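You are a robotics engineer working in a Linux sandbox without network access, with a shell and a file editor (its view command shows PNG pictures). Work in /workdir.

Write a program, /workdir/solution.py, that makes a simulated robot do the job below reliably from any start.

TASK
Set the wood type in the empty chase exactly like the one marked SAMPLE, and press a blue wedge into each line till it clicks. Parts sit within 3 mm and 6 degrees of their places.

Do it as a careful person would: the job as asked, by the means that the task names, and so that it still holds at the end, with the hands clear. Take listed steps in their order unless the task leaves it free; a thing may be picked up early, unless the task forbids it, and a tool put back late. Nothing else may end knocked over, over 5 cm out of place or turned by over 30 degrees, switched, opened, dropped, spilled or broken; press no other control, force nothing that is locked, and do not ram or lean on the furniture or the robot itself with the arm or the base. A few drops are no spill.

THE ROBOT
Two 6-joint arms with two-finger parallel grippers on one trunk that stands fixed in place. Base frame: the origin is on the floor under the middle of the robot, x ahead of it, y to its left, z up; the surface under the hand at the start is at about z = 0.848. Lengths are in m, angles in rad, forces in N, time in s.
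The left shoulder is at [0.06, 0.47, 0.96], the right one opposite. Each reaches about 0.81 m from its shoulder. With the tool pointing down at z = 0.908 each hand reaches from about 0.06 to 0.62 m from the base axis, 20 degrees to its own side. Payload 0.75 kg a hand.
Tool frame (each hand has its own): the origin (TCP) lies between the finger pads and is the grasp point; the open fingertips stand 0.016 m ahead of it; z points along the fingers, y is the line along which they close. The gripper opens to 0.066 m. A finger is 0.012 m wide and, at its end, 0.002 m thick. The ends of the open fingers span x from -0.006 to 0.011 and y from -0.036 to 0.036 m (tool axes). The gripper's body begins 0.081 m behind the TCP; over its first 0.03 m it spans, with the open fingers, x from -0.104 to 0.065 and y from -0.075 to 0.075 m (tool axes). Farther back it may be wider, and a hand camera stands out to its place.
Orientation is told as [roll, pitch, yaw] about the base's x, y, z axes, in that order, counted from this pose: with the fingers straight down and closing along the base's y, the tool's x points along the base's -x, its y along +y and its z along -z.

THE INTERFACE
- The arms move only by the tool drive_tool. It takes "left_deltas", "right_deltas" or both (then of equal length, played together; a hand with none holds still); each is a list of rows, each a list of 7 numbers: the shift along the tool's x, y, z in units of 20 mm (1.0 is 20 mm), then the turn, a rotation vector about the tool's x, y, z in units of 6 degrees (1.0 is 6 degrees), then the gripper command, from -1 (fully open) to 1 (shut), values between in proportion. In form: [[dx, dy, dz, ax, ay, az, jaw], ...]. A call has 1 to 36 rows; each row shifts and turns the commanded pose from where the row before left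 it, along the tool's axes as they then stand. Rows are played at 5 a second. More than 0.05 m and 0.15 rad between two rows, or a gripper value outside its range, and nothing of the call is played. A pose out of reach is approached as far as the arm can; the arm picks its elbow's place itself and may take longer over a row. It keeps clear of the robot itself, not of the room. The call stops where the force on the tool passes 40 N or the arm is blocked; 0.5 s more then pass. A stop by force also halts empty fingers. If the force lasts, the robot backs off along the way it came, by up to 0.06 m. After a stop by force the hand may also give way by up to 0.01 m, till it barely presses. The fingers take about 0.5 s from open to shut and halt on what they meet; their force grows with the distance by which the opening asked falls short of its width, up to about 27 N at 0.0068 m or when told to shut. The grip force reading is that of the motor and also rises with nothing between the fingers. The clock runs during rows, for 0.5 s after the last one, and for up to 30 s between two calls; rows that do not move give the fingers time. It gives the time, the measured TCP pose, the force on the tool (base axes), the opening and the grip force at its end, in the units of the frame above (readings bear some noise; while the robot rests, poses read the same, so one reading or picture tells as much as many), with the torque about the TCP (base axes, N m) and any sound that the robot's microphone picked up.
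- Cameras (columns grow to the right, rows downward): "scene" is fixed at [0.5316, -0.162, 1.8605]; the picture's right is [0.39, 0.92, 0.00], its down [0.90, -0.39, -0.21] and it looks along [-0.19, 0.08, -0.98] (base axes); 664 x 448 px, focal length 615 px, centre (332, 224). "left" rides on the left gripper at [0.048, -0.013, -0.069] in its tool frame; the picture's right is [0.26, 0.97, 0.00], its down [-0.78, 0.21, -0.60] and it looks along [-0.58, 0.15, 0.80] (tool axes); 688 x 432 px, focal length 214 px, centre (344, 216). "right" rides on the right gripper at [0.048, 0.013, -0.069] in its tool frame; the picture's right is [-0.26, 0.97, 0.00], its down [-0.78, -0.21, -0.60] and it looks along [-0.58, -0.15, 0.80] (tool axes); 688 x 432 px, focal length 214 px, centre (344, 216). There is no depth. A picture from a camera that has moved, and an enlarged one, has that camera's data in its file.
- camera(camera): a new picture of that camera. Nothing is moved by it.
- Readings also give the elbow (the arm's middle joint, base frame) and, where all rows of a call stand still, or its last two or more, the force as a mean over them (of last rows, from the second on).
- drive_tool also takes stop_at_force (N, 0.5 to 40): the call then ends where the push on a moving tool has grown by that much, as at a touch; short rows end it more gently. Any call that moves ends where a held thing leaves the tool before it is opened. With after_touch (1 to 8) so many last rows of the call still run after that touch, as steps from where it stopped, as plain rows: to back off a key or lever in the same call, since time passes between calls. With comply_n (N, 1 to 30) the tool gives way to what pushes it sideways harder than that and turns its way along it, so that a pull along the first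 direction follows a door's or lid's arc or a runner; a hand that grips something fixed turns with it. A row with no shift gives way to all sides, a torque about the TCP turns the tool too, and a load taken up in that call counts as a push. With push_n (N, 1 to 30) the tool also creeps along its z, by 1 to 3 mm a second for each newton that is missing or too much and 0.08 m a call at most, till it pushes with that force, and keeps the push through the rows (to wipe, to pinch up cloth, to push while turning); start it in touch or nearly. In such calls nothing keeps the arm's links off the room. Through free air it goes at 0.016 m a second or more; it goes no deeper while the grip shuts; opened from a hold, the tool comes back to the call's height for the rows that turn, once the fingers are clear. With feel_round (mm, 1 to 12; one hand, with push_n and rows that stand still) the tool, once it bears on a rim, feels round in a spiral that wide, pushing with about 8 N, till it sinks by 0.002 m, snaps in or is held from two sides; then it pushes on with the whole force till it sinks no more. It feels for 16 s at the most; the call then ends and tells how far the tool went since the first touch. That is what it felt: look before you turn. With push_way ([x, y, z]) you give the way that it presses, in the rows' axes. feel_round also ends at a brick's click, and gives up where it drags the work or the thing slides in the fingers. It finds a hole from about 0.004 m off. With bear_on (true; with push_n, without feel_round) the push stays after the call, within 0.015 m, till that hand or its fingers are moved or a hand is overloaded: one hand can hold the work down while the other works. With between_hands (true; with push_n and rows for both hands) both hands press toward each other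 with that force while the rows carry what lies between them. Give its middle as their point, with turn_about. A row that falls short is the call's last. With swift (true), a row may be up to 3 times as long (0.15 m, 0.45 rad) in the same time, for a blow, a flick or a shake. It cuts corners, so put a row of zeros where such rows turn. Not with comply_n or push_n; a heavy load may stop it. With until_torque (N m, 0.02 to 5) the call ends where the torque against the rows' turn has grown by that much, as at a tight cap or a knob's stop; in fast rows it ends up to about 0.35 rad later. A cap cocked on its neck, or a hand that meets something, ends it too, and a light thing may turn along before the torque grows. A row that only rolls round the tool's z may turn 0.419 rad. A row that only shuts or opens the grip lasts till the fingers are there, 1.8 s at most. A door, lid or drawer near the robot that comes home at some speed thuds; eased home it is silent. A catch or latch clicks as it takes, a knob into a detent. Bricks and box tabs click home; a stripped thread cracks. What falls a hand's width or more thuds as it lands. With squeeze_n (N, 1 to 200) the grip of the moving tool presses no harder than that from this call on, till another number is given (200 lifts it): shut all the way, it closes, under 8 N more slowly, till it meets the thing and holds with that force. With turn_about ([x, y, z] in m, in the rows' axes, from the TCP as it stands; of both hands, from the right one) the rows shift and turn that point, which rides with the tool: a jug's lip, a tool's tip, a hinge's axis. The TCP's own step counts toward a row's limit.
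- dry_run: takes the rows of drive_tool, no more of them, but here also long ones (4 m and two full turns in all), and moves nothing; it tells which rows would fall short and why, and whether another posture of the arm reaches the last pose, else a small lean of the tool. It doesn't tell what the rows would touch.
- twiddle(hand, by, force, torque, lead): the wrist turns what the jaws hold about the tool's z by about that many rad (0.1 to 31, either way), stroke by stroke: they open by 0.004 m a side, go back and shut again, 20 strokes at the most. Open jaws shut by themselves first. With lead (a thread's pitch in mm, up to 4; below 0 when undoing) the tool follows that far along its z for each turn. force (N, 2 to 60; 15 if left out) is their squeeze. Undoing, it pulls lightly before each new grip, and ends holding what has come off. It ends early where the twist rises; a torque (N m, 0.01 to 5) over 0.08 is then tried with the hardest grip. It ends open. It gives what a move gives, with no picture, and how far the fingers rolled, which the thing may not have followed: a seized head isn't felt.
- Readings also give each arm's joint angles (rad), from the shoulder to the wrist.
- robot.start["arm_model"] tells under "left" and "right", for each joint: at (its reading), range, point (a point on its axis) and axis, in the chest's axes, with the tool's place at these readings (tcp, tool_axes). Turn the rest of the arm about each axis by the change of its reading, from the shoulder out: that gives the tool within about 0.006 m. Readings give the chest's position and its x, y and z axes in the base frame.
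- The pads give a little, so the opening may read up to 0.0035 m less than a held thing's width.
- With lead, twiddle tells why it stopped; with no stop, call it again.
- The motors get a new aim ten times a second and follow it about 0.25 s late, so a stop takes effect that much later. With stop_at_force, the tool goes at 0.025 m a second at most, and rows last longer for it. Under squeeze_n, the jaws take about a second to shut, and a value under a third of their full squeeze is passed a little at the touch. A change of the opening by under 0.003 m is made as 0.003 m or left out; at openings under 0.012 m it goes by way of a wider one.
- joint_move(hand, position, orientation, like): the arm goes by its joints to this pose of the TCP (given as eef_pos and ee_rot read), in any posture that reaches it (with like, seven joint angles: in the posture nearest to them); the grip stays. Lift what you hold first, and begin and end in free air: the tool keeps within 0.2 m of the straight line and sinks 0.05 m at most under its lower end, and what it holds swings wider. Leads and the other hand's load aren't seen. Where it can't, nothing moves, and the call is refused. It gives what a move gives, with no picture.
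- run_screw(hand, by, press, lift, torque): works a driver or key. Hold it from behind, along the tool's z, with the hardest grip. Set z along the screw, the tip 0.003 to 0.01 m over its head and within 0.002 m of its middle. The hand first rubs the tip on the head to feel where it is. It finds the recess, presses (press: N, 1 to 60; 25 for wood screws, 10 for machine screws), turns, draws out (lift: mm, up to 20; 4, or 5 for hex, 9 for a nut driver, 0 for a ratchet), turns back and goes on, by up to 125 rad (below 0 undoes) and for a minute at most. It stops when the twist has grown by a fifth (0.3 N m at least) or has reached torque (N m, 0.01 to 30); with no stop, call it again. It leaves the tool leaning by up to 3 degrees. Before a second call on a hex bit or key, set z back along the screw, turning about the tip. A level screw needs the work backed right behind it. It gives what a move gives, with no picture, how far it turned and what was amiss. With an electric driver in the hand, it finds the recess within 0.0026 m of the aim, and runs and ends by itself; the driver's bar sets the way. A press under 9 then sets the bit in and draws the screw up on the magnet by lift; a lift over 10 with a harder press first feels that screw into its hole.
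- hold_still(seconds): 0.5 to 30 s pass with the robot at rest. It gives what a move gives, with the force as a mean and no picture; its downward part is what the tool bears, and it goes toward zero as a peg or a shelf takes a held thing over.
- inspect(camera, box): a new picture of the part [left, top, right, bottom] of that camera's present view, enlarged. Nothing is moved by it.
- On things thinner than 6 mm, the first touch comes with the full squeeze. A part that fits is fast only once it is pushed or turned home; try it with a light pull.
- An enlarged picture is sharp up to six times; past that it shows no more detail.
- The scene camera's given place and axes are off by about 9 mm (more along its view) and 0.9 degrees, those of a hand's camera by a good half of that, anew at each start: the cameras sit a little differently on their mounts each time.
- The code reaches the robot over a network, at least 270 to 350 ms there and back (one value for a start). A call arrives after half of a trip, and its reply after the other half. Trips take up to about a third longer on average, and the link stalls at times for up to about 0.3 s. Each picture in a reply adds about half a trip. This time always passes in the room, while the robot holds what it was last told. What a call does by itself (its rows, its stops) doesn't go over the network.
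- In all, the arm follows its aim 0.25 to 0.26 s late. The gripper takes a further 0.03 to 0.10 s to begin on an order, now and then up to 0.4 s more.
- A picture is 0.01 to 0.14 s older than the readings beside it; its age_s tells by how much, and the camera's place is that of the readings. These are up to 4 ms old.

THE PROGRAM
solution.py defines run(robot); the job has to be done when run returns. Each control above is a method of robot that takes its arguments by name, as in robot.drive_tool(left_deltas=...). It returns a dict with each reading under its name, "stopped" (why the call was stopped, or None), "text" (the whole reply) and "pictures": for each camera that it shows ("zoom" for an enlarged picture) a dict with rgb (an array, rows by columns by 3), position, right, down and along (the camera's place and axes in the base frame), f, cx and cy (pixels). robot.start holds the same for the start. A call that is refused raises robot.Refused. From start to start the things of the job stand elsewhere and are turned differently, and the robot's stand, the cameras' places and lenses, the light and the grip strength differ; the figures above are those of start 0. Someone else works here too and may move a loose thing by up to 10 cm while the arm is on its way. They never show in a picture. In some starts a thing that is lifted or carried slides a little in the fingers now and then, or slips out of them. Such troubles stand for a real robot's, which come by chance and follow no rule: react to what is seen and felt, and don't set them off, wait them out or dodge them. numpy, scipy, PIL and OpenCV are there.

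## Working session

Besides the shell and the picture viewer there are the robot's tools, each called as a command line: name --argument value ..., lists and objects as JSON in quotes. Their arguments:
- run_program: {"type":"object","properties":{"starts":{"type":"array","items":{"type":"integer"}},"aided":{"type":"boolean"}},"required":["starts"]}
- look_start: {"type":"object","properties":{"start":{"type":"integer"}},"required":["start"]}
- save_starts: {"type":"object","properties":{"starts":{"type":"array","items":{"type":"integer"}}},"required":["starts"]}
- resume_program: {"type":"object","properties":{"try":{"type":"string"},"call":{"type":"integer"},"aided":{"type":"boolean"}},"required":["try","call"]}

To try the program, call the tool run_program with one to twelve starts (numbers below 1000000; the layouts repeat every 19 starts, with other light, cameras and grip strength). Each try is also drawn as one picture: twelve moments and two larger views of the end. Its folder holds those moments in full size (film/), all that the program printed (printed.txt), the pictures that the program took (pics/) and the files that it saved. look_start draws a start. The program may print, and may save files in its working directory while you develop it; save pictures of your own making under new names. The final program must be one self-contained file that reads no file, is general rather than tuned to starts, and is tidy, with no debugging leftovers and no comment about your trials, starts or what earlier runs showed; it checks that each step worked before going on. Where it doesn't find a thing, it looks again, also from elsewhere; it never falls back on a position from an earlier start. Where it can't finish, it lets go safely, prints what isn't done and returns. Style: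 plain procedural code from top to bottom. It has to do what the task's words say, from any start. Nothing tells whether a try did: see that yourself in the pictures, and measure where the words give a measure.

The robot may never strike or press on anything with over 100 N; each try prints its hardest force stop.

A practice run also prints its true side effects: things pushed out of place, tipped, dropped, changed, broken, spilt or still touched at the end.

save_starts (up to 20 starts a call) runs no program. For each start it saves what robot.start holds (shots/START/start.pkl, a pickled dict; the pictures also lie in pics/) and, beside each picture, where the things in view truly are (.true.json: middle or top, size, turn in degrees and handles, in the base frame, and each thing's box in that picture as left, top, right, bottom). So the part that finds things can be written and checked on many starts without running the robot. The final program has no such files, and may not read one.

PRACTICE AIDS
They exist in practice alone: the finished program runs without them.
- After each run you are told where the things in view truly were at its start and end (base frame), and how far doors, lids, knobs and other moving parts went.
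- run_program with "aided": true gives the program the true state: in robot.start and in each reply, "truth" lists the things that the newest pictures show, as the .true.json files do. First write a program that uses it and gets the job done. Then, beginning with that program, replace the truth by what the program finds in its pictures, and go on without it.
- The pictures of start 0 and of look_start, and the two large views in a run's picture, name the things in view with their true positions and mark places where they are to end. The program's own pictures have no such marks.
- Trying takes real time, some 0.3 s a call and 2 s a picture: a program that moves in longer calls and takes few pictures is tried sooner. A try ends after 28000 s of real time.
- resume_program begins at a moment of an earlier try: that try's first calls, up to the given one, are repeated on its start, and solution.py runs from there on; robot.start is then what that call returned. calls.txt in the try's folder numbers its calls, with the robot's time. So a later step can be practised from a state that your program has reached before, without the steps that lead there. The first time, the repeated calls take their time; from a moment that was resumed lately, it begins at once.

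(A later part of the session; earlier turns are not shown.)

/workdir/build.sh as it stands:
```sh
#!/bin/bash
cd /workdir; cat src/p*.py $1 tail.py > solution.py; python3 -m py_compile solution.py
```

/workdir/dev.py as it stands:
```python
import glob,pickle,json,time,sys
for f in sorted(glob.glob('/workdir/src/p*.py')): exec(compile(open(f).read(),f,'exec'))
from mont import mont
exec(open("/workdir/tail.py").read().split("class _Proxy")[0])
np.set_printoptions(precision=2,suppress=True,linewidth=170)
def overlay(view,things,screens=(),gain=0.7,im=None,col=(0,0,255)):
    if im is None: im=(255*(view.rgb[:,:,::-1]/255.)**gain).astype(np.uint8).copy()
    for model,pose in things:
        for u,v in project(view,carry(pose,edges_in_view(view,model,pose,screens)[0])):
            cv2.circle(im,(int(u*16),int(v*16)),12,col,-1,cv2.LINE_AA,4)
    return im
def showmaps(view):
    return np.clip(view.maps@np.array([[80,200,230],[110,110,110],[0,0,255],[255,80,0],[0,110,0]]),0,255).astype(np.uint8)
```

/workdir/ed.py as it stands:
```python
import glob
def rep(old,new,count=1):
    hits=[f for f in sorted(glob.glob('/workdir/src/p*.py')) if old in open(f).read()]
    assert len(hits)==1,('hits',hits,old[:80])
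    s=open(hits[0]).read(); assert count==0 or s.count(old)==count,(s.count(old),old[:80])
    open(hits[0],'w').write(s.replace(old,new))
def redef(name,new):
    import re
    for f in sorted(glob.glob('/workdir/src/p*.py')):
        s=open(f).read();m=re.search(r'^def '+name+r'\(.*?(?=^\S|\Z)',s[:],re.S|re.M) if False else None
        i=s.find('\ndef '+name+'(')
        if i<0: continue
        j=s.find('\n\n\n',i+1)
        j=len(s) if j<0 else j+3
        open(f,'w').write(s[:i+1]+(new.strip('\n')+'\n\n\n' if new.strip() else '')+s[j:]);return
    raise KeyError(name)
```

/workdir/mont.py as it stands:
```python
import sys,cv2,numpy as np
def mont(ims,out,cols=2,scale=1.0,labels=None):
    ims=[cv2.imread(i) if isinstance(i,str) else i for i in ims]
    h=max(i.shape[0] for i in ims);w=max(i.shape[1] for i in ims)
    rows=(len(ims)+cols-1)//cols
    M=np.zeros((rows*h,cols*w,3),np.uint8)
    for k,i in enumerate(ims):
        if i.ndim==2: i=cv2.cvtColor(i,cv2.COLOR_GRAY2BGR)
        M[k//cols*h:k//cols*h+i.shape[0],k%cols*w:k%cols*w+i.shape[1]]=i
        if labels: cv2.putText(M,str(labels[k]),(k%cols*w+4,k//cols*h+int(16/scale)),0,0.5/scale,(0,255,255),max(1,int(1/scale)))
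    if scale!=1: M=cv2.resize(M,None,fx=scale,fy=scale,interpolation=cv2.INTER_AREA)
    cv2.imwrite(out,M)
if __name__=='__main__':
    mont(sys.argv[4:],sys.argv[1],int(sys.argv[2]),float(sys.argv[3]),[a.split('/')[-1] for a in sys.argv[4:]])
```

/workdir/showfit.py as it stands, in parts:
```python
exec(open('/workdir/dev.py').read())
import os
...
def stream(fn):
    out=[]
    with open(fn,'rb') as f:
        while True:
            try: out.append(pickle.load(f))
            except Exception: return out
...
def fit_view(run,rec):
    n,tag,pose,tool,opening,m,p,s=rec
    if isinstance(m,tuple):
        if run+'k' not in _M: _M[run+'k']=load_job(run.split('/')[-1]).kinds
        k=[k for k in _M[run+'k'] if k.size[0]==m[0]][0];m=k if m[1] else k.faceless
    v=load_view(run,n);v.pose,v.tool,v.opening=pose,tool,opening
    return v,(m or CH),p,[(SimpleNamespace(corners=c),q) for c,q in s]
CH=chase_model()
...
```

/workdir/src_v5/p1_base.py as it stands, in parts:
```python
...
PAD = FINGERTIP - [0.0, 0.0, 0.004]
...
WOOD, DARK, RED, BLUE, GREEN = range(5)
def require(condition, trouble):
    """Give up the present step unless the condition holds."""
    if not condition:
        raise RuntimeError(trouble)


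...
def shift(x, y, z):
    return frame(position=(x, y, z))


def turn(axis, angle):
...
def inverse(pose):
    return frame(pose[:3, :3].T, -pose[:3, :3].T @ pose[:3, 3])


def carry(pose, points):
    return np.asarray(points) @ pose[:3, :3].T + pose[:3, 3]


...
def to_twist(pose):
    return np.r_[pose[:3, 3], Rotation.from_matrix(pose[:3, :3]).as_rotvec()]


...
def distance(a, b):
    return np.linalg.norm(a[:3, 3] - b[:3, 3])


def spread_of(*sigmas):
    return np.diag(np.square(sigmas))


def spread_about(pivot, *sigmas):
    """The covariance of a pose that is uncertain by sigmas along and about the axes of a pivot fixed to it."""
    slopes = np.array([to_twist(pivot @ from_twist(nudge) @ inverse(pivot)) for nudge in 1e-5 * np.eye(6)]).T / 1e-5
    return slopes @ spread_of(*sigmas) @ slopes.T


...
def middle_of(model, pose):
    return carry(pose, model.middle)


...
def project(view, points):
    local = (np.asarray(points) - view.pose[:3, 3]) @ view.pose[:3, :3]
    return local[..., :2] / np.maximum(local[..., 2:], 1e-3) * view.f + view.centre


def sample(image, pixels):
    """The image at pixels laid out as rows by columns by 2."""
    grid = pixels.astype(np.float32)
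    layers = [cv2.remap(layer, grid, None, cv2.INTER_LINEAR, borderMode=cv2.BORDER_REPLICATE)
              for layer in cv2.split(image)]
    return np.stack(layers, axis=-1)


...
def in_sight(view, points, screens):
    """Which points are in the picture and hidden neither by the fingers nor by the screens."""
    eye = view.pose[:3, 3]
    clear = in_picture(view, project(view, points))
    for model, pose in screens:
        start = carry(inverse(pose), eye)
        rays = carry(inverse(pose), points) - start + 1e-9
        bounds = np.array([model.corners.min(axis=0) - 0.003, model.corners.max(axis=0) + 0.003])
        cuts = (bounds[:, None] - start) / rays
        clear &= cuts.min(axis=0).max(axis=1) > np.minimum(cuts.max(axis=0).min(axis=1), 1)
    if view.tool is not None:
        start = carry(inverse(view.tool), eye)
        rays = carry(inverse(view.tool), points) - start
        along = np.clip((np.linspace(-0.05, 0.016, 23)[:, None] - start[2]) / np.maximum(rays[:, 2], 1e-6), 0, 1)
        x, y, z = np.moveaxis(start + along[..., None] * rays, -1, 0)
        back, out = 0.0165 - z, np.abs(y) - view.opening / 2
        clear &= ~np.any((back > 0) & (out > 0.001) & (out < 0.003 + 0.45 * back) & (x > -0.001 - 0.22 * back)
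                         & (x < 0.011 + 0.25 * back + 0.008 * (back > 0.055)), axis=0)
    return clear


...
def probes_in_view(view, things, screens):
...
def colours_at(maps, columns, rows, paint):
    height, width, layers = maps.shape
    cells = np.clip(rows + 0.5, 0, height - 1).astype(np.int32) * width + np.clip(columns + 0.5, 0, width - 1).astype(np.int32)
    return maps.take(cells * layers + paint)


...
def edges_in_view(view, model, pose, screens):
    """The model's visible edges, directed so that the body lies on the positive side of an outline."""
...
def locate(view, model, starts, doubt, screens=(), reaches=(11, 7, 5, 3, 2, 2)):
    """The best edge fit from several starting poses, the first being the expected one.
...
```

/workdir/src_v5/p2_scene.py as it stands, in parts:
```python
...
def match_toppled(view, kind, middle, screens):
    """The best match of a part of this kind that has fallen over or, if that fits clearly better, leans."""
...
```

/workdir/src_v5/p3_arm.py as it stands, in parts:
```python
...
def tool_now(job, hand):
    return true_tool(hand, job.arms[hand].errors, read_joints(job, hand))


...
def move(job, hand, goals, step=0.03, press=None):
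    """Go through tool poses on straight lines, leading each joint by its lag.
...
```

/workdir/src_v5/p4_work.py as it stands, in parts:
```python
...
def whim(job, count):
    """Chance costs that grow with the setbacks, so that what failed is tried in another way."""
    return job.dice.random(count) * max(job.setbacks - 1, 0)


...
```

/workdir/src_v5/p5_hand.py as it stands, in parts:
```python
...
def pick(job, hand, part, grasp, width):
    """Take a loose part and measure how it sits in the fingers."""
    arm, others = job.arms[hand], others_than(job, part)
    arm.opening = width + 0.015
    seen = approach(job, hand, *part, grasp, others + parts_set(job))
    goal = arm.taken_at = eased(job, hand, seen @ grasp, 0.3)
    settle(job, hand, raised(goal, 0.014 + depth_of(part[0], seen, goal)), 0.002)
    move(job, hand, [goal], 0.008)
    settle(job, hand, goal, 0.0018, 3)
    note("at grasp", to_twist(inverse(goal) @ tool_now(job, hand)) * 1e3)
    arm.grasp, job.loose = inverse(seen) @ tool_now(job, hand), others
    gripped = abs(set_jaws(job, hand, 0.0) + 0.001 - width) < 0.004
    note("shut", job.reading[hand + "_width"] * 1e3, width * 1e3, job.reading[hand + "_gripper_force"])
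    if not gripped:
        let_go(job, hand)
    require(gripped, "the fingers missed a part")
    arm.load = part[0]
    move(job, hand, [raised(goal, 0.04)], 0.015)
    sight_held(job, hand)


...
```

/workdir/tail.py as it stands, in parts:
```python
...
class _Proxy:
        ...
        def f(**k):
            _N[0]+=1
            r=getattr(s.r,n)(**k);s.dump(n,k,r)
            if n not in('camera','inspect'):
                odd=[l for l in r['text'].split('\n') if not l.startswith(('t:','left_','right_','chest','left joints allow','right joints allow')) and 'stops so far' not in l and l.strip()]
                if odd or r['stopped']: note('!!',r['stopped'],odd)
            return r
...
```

View /workdir/v/f.png

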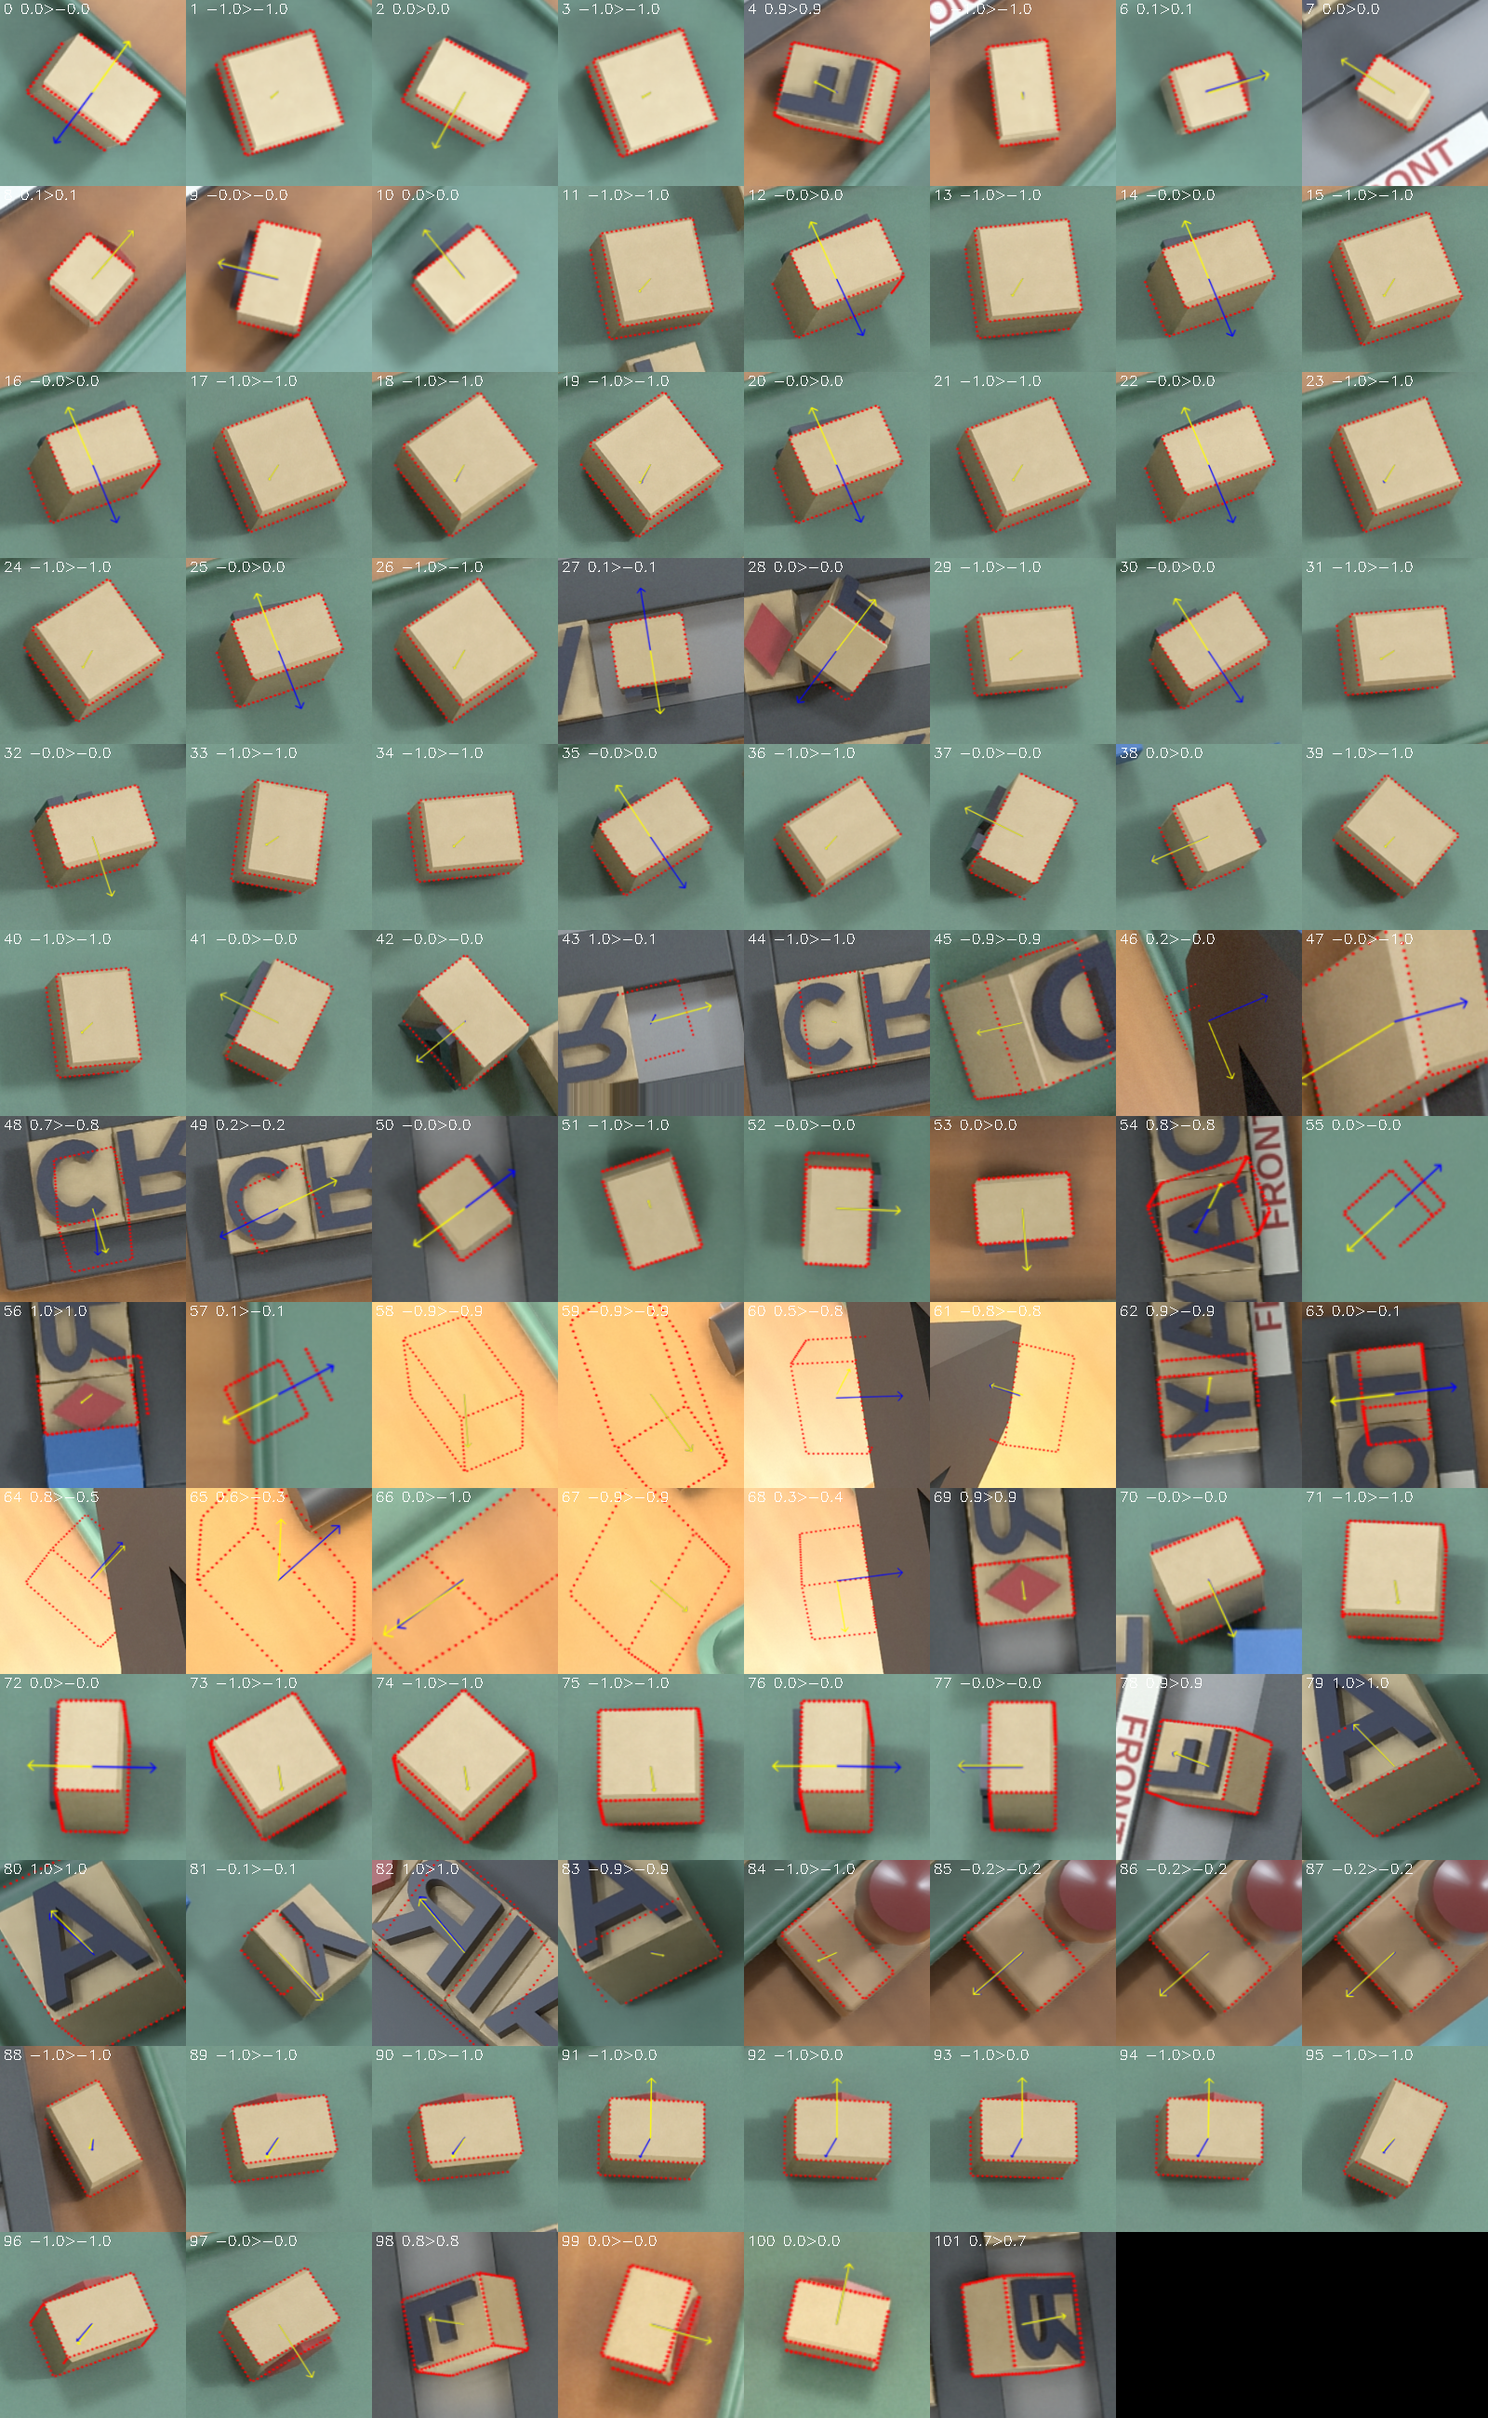

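```bash
cd /workdir && cat > t25.py <<'E'
exec(open('/workdir/dev.py').read())
recs=pickle.load(open('t24.pkl','rb'))
keep=[0,1,2,4,5,6,7,8,9,10,12,16,27,28,29,30,32,33,34,35,37,38,39,40,42,50,51,52,53,70,71,72,78,88,89,91,93,95,96,97,98,99,100,101]
def ink(view,model,pose,screens):
    points,paint,weight=probes_in_view(view,[(model,pose)],screens)
    maps=sample(view.maps,project(view,points)[None])[0]
    share=weight*(paint==model.glyph.colour)/np.abs(weight).sum()
    return (maps[:,model.glyph.colour]*(1-maps[:,WOOD])-0.35)@share/(share.sum()+0.01)
ims=[]
for i in keep:
    run,n,view,kind,pose,screens=recs[i]
    _,m,pose=match_toppled(view,kind,middle_of(kind,pose),screens)
    pivot=shift(*kind.middle);doubt=spread_about(pivot,0.001,0.001,0.001,0.02,0.02,0.02)
    poses=[pose@pivot@turn(ax,q*np.pi/2)@turn('z',h*np.pi/2)@inverse(pivot) for ax,q in (('x',0),('x',2),('y',1),('y',3)) for h in range(4)]
    fits=[locate(view,kind,[w],doubt,screens,(5,3,2)) for w in poses]
    sc=np.array([(f[1],ink(view,kind,f[0],screens)) for f in fits])
    tot=sc[:,0]+0.15*sc[:,1];g=tot.reshape(4,4).argmax(axis=1)+4*np.arange(4)
    print(i,'%.0f'%(kind.size[0]*1e3),pose[2,:3].round(1),'|',' '.join('%.1f%+.1f'%(a*100,b*15) for a,b in sc[g]),'->',tot.argmax()//4,'%.1f'%(100*np.diff(np.sort(tot[g]))[-1]))
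    best=fits[tot.argmax()][0]
    im=overlay(view,[(kind,best)],screens)
    for P,col in ((best,(0,255,255)),):
        a,b=project(view,carry(P,[kind.middle,kind.middle+[0,0,0.02]]));cv2.arrowedLine(im,tuple(a.astype(int)),tuple(b.astype(int)),col,1,cv2.LINE_AA)
    r=int(0.03*view.f/distance(view.pose,pose));im=cv2.resize(cv2.getRectSubPix(im,(2*r,2*r),tuple(map(float,a))),(160,160))
    cv2.putText(im,'%d %.1f'%(i,best[2,2]),(3,14),0,0.5,(255,255,255),1);ims.append(im)
while len(ims)%9: ims.append(ims[0]*0)
cv2.imwrite('v/f.png',np.vstack([np.hstack(ims[i:i+9]) for i in range(0,len(ims),9)]))
E
export OMP_NUM_THREADS=1; python3 t25.py
```

```text
0 31 [-0.  1.  0.] | 91.6+3.9 90.0-2.6 50.3-4.5 52.6-3.8 -> 0 8.1
1 31 [ 0.  0. -1.] | 96.5+0.0 79.6-5.1 65.0-4.0 65.7-4.2 -> 0 22.0
2 31 [-1. -0.  0.] | 91.0+6.1 88.5-2.4 59.6+0.0 48.1-4.3 -> 0 11.1
4 24 [-0.   0.4  0.9] | 93.2+6.6 80.7+0.0 65.9-4.4 66.8-3.6 -> 0 19.1
5 20 [-0.  0. -1.] | 100.0+0.0 85.5-5.0 96.6-4.1 96.7-4.1 -> 0 7.4
6 20 [ 0.  1. -0.] | 90.6-4.6 92.9+2.0 85.9-4.1 85.9-4.0 -> 1 9.0
7 14 [0. 1. 0.] | 95.6+6.3 93.2-2.9 61.1+8.1 58.3-2.9 -> 0 11.6
8 20 [0. 1. 0.] | 95.6+5.2 93.9-4.5 96.3-3.9 95.7-4.2 -> 0 8.4
9 29 [-1.  0. -0.] | 98.9+7.6 95.1-4.0 68.5+0.0 53.7-3.7 -> 0 15.4
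10 27 [-0.  1. -0.] | 94.4+6.2 90.9-4.1 54.0-3.6 55.6-3.3 -> 0 13.8
12 31 [-0.  1.  0.] | 92.1+2.5 89.1-3.7 51.0-4.7 53.7-0.4 -> 0 9.3
16 31 [0. 1. 0.] | 92.7+3.9 89.7-4.0 50.0-4.8 53.5-0.3 -> 0 10.9
27 23 [-0.  1.  0.] | 96.3+8.0 93.7+0.3 80.7+7.7 77.1-3.5 -> 0 10.2
28 23 [ 0.1  1.  -0. ] | 83.2+7.5 82.6+1.7 58.7-3.9 59.0-1.2 -> 0 6.4
29 23 [ 0. -0. -1.] | 98.5+0.0 82.8-5.0 84.2-3.1 81.4-3.0 -> 0 17.5
30 23 [-1.  0. -0.] | 98.1+4.3 95.8-2.7 83.0+0.0 66.8-5.0 -> 0 9.3
32 23 [-1. -0. -0.] | 95.4-3.7 96.9+3.0 77.1+0.0 60.9-5.0 -> 1 8.2
33 23 [-0. -0. -1.] | 98.8+0.0 83.2-5.0 90.7-2.4 90.7-3.6 -> 0 10.5
34 23 [ 0. -0. -1.] | 99.0+0.0 83.4-5.0 85.3-2.0 87.0-3.1 -> 0 15.1
35 23 [-1. -0. -0.] | 97.1+3.2 94.8-2.7 82.1+0.0 66.8-5.0 -> 0 8.3
37 23 [-1. -0. -0.] | 93.5+5.6 91.5-2.8 82.9+0.0 58.6-5.0 -> 0 10.3
38 23 [0. 1. 0.] | 95.2-3.2 97.1+2.7 81.0-3.4 81.5-2.7 -> 1 7.8
39 23 [-0. -0. -1.] | 99.9+0.0 83.2-5.0 90.0-2.9 88.6-4.5 -> 0 12.9
40 23 [-0. -0. -1.] | 98.5+0.0 82.9-5.0 87.3-3.0 86.0-2.0 -> 0 14.3
42 31 [0. 1. 0.] | 82.4-1.6 82.0-2.2 40.2-3.9 41.9-3.8 -> 0 1.0
50 23 [ 0.  1. -0.] | 98.5+7.6 98.5+4.5 75.4+7.4 70.8-3.9 -> 0 3.0
51 23 [ 0. -0. -1.] | 99.2+0.0 82.0-5.1 91.8+0.9 89.9-4.1 -> 0 6.4
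52 23 [-1. -0.  0.] | 98.2+6.4 95.4-4.2 84.3+0.0 70.9-3.6 -> 0 13.4
53 29 [-1.  0. -0.] | 99.9+8.5 96.4-1.9 65.4+0.0 50.6-2.5 -> 0 13.9
70 31 [-1.  0.  0.] | 93.2+0.1 92.7+1.1 67.5+0.0 51.9-4.5 -> 1 0.5
71 31 [-0. -0. -1.] | 98.8+0.0 81.2-5.1 73.4-4.9 80.0-2.4 -> 0 21.3
72 31 [-1. -0.  0.] | 98.1+6.5 95.7-1.4 54.5+0.0 40.8-4.0 -> 0 10.3
78 23 [-0.   0.5  0.8] | 92.0+7.1 81.6+0.0 65.7+1.1 61.9+2.6 -> 0 17.6
88 19 [-0.  0. -1.] | 99.0+0.0 84.3-5.0 97.1-4.1 96.5-4.3 -> 0 6.0
89 19 [-0.  0. -1.] | 98.0+0.0 83.3-5.0 96.4+4.6 92.0-4.7 -> 2 3.0
91 19 [-0.  0. -1.] | 96.2+0.0 82.0-5.0 91.0-4.8 97.4+3.0 -> 3 4.2
93 19 [ 0.  0. -1.] | 95.4+0.0 81.2-5.0 90.4-4.8 96.6+3.3 -> 3 4.5
95 19 [-0. -0. -1.] | 98.7+0.0 84.0-5.0 94.7-4.1 94.6-4.2 -> 0 8.2
96 19 [-0. -0. -1.] | 94.9+0.0 81.2-5.0 89.1-4.6 92.8+5.1 -> 3 3.0
97 19 [-1. -0. -0.] | 89.7+5.7 86.1-3.8 82.3+0.0 68.0-5.0 -> 0 13.1
98 24 [ 0.  -0.5  0.8] | 89.7+8.9 76.2+0.0 71.5+3.5 68.1-2.2 -> 0 22.4
99 20 [-1. -0. -0.] | 89.4+8.4 84.8-3.6 85.2+0.0 71.0-5.0 -> 0 12.6
100 20 [-1. -0. -0.] | 97.7+0.8 94.4-4.6 95.5+0.0 80.3-5.0 -> 0 3.1
101 29 [0.  0.8 0.6] | 92.6+6.4 80.6-1.9 40.5+3.8 37.2-3.1 -> 0 20.3
```

View /workdir/v/f.png

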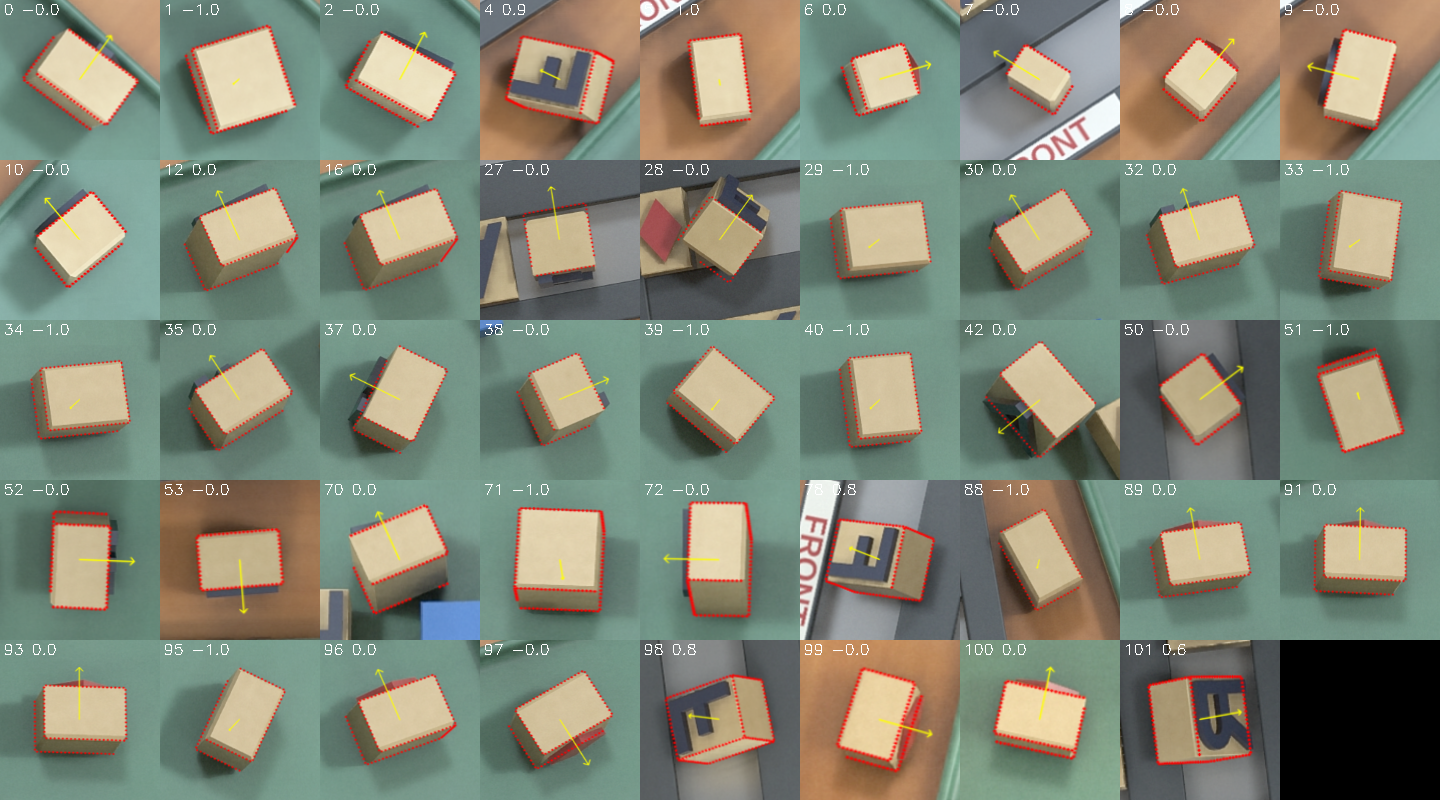

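```bash
cd /workdir && python3 - <<'E'
from ed import *
redef('tell_top','''
def relief_shown(view, model, pose, screens):
    """How plainly the picture shows a block's raised glyph: above 0 if it does, 0 if it is hidden."""
    points, paint, weight = probes_in_view(view, [(model, pose)], screens)
    ink, wood = (colours_at(view.maps, *project(view, points).T, colour) for colour in (model.glyph.colour, WOOD))
    share = weight * (paint == model.glyph.colour) / max(np.abs(weight).sum(), 1)
    return (ink * (1 - wood) - 0.35) @ share / (share.sum() + 0.01)


def tell_top(job, view, kind, pose, screens):
    """Of the poses in which a block has much the same outline as in this one, the likeliest."""
    pivot = shift(*kind.middle)
    doubt = spread_about(pivot, 0.001, 0.001, 0.001, 0.02, 0.02, 0.02)
    expected = job.last_put if distance(job.last_put @ pivot, pose @ pivot) < 0.025 else pose
    ways = [pose @ pivot @ turn("y", tips * np.pi / 2) @ turn("z", turns * np.pi / 2) @ inverse(pivot)
            for tips in range(4) for turns in range(4)]
    scores = 0.01 * whim(job, len(ways))
    for k, way in enumerate(ways):
        seen, fit = locate(view, kind, [way], doubt, screens, (5, 3, 2))
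        scores[k] += fit + 0.15 * relief_shown(view, kind, seen, screens) + 0.004 * np.sum((way * expected)[:3, :3])
    return ways[scores.argmax()]
''')
E
cat > t26.py <<'E'
import sys;A=sys.argv;sys.argv=['x'];__name__='m'
exec(open('/workdir/showfit.py').read())
run,a,b,hand=A[1],int(A[2]),int(A[3]),A[4]
L=stream('/workdir/runs/%s/log.pkl'%run)
for n in range(a,b+1):
    name,k,r=L[n]
    if name=='drive_tool':
        print(n,len(list(k.values())[0]),np.array(r[hand+'_eef_pos'])*1e3,np.array(r[hand+'_joint angles'])*1e3,r[hand+'_contact_force'])
E
python3 t26.py 024_start7 87 103 right; python3 t26.py 024_start3 628 648 left
grep -hE "sight (right|left) 179" runs/02[1-4]*/notes.txt | awk '{print $NF}' | sort | uniq -c | tr '\n' ';'; python3 showfit.py 024_start5 625
```

```text
87 17 [ 328.    81.6 1011.9] [1066.  860.    0.  408.  162. 1566. 2655.] [-14.2, -22.0, -8.0]
89 5 [338.4  98.2 922.9] [1066.  913.    0.  609.  162. 1321. 2531.] [3.6, 5.8, 5.5]
91 3 [335.4 102.3 900.2] [1084.  949.    0.  606.  131. 1300. 2519.] [-8.7, -18.6, -1.7]
92 2 [335.7 102.1 897.7] [1080.  949.    0.  618.  134. 1290. 2527.] [11.9, 23.6, 0.7]
93 2 [334.7  99.2 900.4] [1077.  941.    0.  623.  145. 1304. 2517.] [13.1, 25.5, -0.1]
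94 2 [339.2 105.7 912.8] [1077.  939.    0.  595.  138. 1292. 2525.] [16.2, 27.5, 1.0]
95 14 [ 135.4 -219.5 1023.6] [1311. -314.    0. 2021.  -44. 1433. 2164.] [3.4, 11.9, 2.5]
99 16 [336.4  99.  920.7] [1061.  820.    0.  812.  204. 1143. 2478.] [0.9, 4.1, 5.0]
101 3 [335.5  99.5 903.4] [1063.  838.    0.  831.  202. 1115. 2461.] [3.6, 4.9, 6.1]
102 4 [334.9 100.2 884.9] [1065.  852.    0.  866.  204. 1066. 2457.] [2.3, 5.0, 5.9]
103 2 [334.7  99.9 884.2] [1065.  853.    0.  866.  206. 1066. 2452.] [-6.3, -11.3, 1.5]
628 36 [445.9 261.5 977.3] [ 630.  185.    0. 1651. -326. 1159. -499.] [-10.9, 8.6, -2.6]
629 27 [561.2  23.2 904.9] [  829.  1023.     0.   518.  -379.  1182. -2368.] [5.1, -5.0, 5.3]
631 3 [563.3  23.4 886.4] [  833.  1061.     0.   504.  -401.  1173. -2346.] [-14.4, 16.4, -0.4]
632 2 [563.7  25.  887.9] [  833.  1052.     0.   517.  -408.  1171. -2339.] [12.3, -14.9, -3.0]
633 2 [563.1  25.6 890.7] [  831.  1042.     0.   529.  -401.  1168. -2339.] [6.8, -7.8, -3.6]
634 4 [563.7  26.  870.4] [  831.  1061.     0.   559.  -415.  1131. -2314.] [3.5, -4.8, 5.5]
635 2 [563.4  26.8 868.5] [  831.  1058.     0.   572.  -417.  1124. -2311.] [-1.0, 1.2, -7.4]
636 2 [564.9  23.3 877.4] [  831.  1052.     0.   557.  -408.  1121. -2321.] [-4.2, 1.6, -6.9]
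637 2 [562.   27.8 864.9] [  831.  1052.     0.   595.  -419.  1112. -2306.] [16.0, -19.8, 6.4]
638 36 [ 377.1  398.3 1034. ] [ 335. -173.    0. 1866. -188. 1360.  353.] [11.7, -5.2, 2.7]
639 16 [ 294.5  577.5 1050.6] [-417. -340.    0. 1953.  -17. 1518. 1152.] [-7.6, -3.9, -7.3]
643 36 [447.  260.7 978.2] [ 628.  188.    0. 1642. -325. 1166. -501.] [-10.4, 8.2, -2.8]
644 27 [562.7  26.3 901. ] [  827.  1052.     0.   471.  -380.  1218. -2379.] [-18.5, 20.0, -1.4]
646 3 [564.4  25.6 893. ] [  829.  1045.     0.   517.  -400.  1173. -2344.] [23.2, -24.3, -0.1]
647 4 [565.3  24.5 872.9] [  831.  1061.     0.   555.  -415.  1122. -2311.] [3.9, -3.7, 4.1]
648 2 [565.5  24.  871.4] [  831.  1061.     0.   560.  -419.  1115. -2307.] [-4.5, 5.1, 4.8]
      1 0.75;      1 0.81;      1 0.82;      1 0.84;      2 0.85;      1 0.86;      4 0.88;      2 0.89;      6 0.90;      8 0.91;     13 0.92;     23 0.93;     23 0.94;     31 0.95;     30 0.96;     30 0.97;     33 0.98;     35 0.99;     20 1.00;
```

View /workdir/v/f.png

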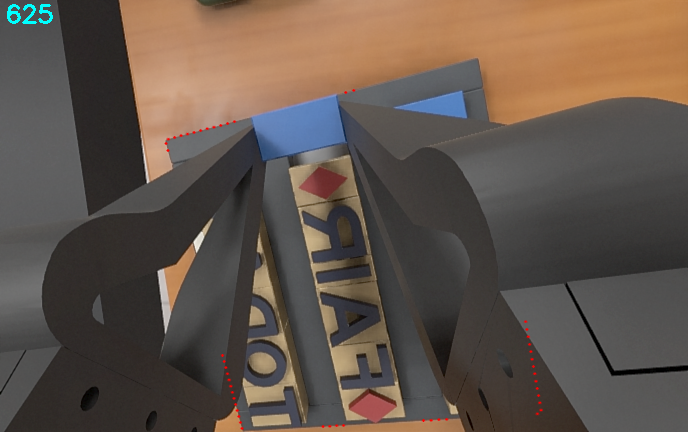

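```bash
cd /workdir && python3 - <<'E'
from ed import *
redef('settle','''
def miss_of(tool, goal):
    """How far a tool pose is from its goal at the pads. The height counts for less."""
    gap = (carry(tool, PAD) - carry(goal, PAD)) * [1, 1, 0.6]
    return max(np.linalg.norm(gap), np.linalg.norm(to_twist(inverse(goal) @ tool)[3:]) / 9)


def settle(job, hand, goal, within=0.0015):
    """Repeat small corrections till the fingertips are at the goal, asking for less as they go on."""
    misses = [miss_of(tool_now(job, hand), goal)]
    while misses[-1] > np.interp(len(misses), (3, 7), (within, 0.005)):
        require(len(misses) < 4 or min(misses[-3:]) < 0.005, "the hand did not get to its place")
        move(job, hand, [goal], 0.01)
        misses.append(miss_of(tool_now(job, hand), goal))
''')
rep("settle(job, hand, goal, 0.0018, 3)","settle(job, hand, goal, 0.0018)")
rep("np.linspace(-0.05, 0.016, 23)","np.linspace(-0.068, 0.016, 29)")
E
cat > t27.py <<'E'
import sys;A=sys.argv;sys.argv=['x'];__name__='m'
exec(open('/workdir/showfit.py').read())
ims=[]
for run,n in (('024_start5',625),('024_start7',107),('024_start13',0),('024_start3',0)):
    run='/workdir/runs/'+run
    recs=[r for r in stream(run+'/fits.pkl') if r[5] is None and (r[0]==n or n==0)]
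    v,m,p,s=fit_view(run,recs[-1] if 't13' in run else recs[len(recs)*2//3])
    H,W=v.rgb.shape[:2];px=np.stack(np.meshgrid(np.arange(0,W,2),np.arange(0,H,2)),-1).reshape(-1,2)
    pts=carry(v.pose,np.c_[(px-v.centre)/v.f,np.ones(len(px))]*0.3)
    mask=cv2.resize(in_sight(v,pts,[]).reshape(H//2,W//2).astype(np.uint8),(W,H))
    im=overlay(v,[(m,p)],s);im[cv2.morphologyEx(mask,cv2.MORPH_GRADIENT,np.ones((2,2)))>0]=(0,255,0);ims.append(im)
    d=spread_of(.002,.002,.002,.02,.02,.02);q,f=locate(v,m,[p],d,s);print(to_twist(inverse(p)@q)*1e3,f)
cv2.imwrite('v/f.png',np.vstack([np.hstack(ims[:2]),np.hstack(ims[2:])]))
E
python3 t27.py
```

```text
[ 0.04  0.06  0.06 -0.08  1.15 -0.44] 0.9933056583667111
[-0.   -0.04 -0.05 -1.47 -1.    0.11] 0.9277038967244198
[ 0.02  0.   -0.19  2.97  6.43 -0.98] 1.0
[ 0.01  0.02 -0.03 -1.    0.39  0.2 ] 0.9736135939631568
```

View /workdir/v/f.png

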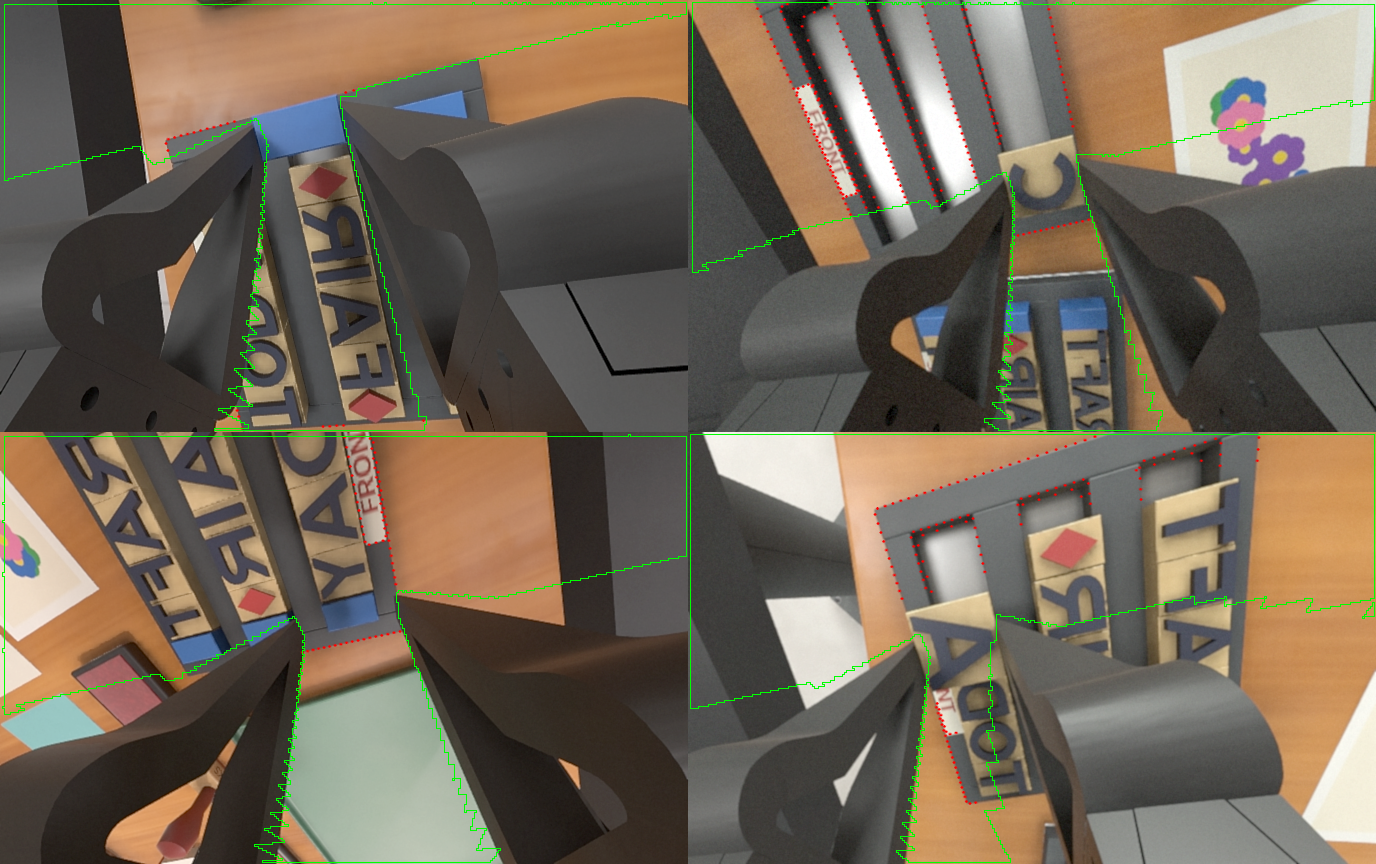

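```bash
cd /workdir && python3 - <<'E'
from ed import *
rep("(x < 0.011 + 0.25 * back + 0.008 * (back > 0.055))","(x < np.where(back > 0.055, 0.029, 0.0105 + 0.21 * back))")
E
python3 t27.py
```

```text
[-0.03 -0.1  -0.21 -2.79 -2.07  0.89] 0.994496647059549
[ 0.03 -0.07 -0.16 -0.91  1.21 -0.23] 0.9310345457169776
[-0.05 -0.04 -0.44 -0.78  4.58 -0.18] 1.0
[ 0.01  0.02 -0.03 -1.    0.39  0.2 ] 0.9737468508381655
```

View /workdir/v/f.png

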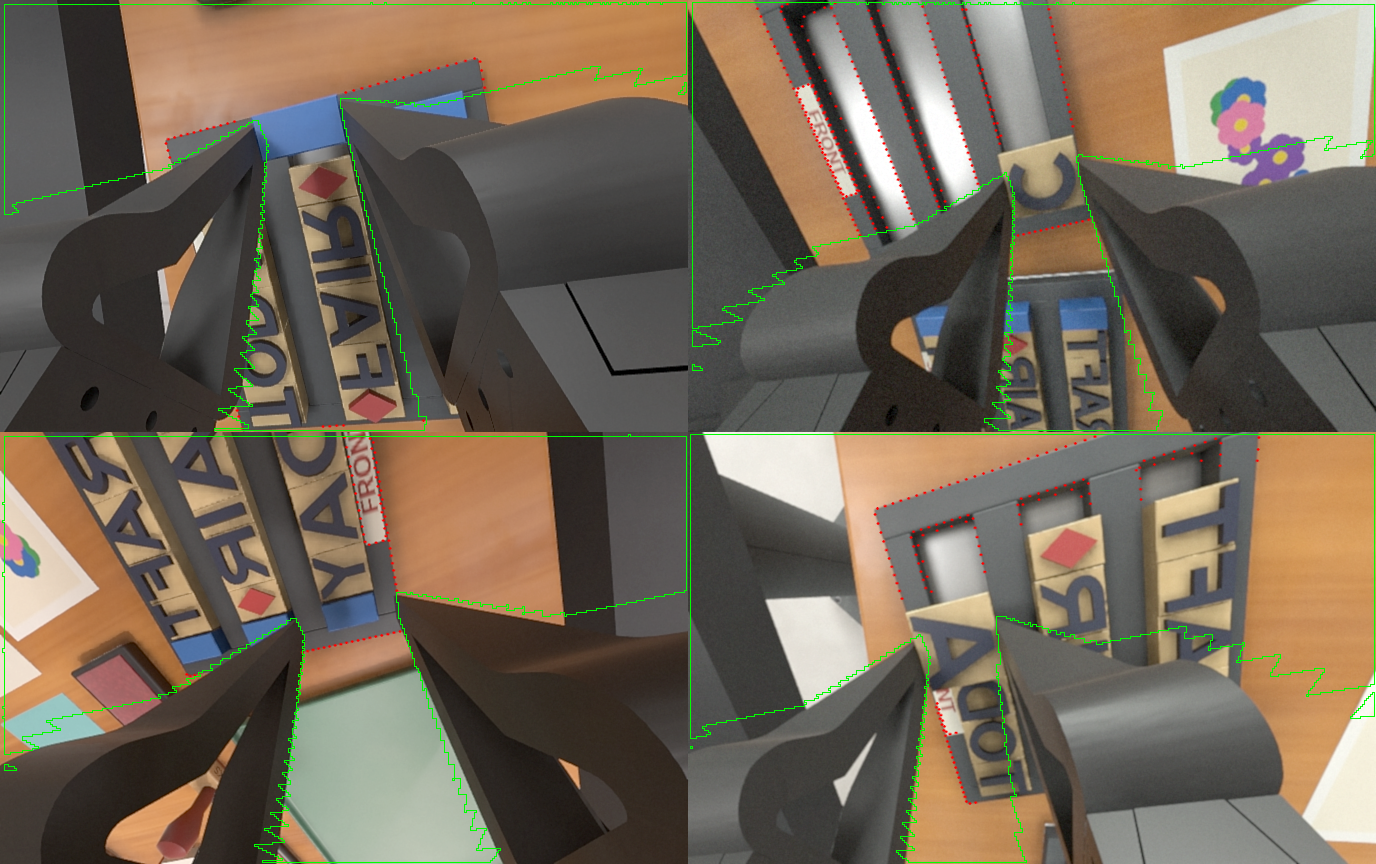

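```bash
cd /workdir && cat > t28.py <<'E'
import sys;A=sys.argv;sys.argv=['x'];__name__='m'
exec(open('/workdir/showfit.py').read())
R={}
for run in sorted(glob.glob('/workdir/runs/'+A[1]+'*')):
    for r in stream(run+'/fits.pkl'):
        if r[1] not in('held','sight'): continue
        v,m,p,s=fit_view(run,r)
        d=spread_of(.002,.002,.002,.02,.02,.02);q,f=locate(v,m,[p],d,s)
        n=len(edges_in_view(v,m,p,s)[0])
        R.setdefault((r[1],m is CH),[]).append((f,n,distance(p,q)*1e3))
        if f<0.8 or n<30: print(run[-11:],r[0],r[1],m.size[0],f,n)
for k,a in R.items(): print(k,len(a));print(np.percentile(a,[0,2,10,50,90,100],axis=0).T)
E
export OMP_NUM_THREADS=1; (python3 t28.py 023 > o1.txt &) ; python3 t28.py 024; sleep 5; cat o1.txt
```

```text
024_start16 334 sight 0.019027519528790053 0.6825028278637518 86
('sight', False) 194
[[  0.68   0.86   0.92   0.98   1.     1.  ]
 [ 58.    58.    62.    74.    82.   102.  ]
 [  0.01   0.01   0.03   0.12   0.43   8.93]]
('held', False) 398
[[  0.83   0.86   0.89   0.94   0.99   1.  ]
 [ 41.    52.    62.    81.5   94.   118.  ]
 [  0.     0.01   0.03   0.12   0.55   2.18]]
('sight', True) 133
[[  0.9    0.9    0.93   0.97   0.99   1.  ]
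 [ 42.    55.56  82.   150.   287.4  366.  ]
 [  0.     0.     0.01   0.04   0.26   1.45]]
023_start18 251 sight 0.023338438030959304 0.24557039971204828 72
023_start22 484 held 0.01879489924535776 0.9855366286505053 21
023_start22 486 held 0.01879489924535776 0.9863414833735785 21
023_start22 828 held 0.016 0.9615384615384616 24
023_start22 830 held 0.016 0.9615384615384616 24
023_start28 822 sight 0.016 0.2810553584728675 62
('sight', False) 191
[[ 0.25  0.89  0.93  0.97  1.    1.  ]
 [39.   58.   62.   74.   82.   95.  ]
 [ 0.    0.02  0.03  0.13  0.41  3.57]]
('held', False) 376
[[  0.83   0.87   0.91   0.95   0.99   1.  ]
 [ 21.    45.    54.    74.    94.   102.  ]
 [  0.     0.01   0.04   0.13   0.62   4.64]]
('sight', True) 132
[[  0.89   0.92   0.94   0.98   1.     1.  ]
 [ 33.    43.96  80.3  140.5  280.6  373.  ]
 [  0.     0.01   0.01   0.04   0.32   1.19]]
```

```bash
cd /workdir && ./build.sh
```

```text
(no output)
```

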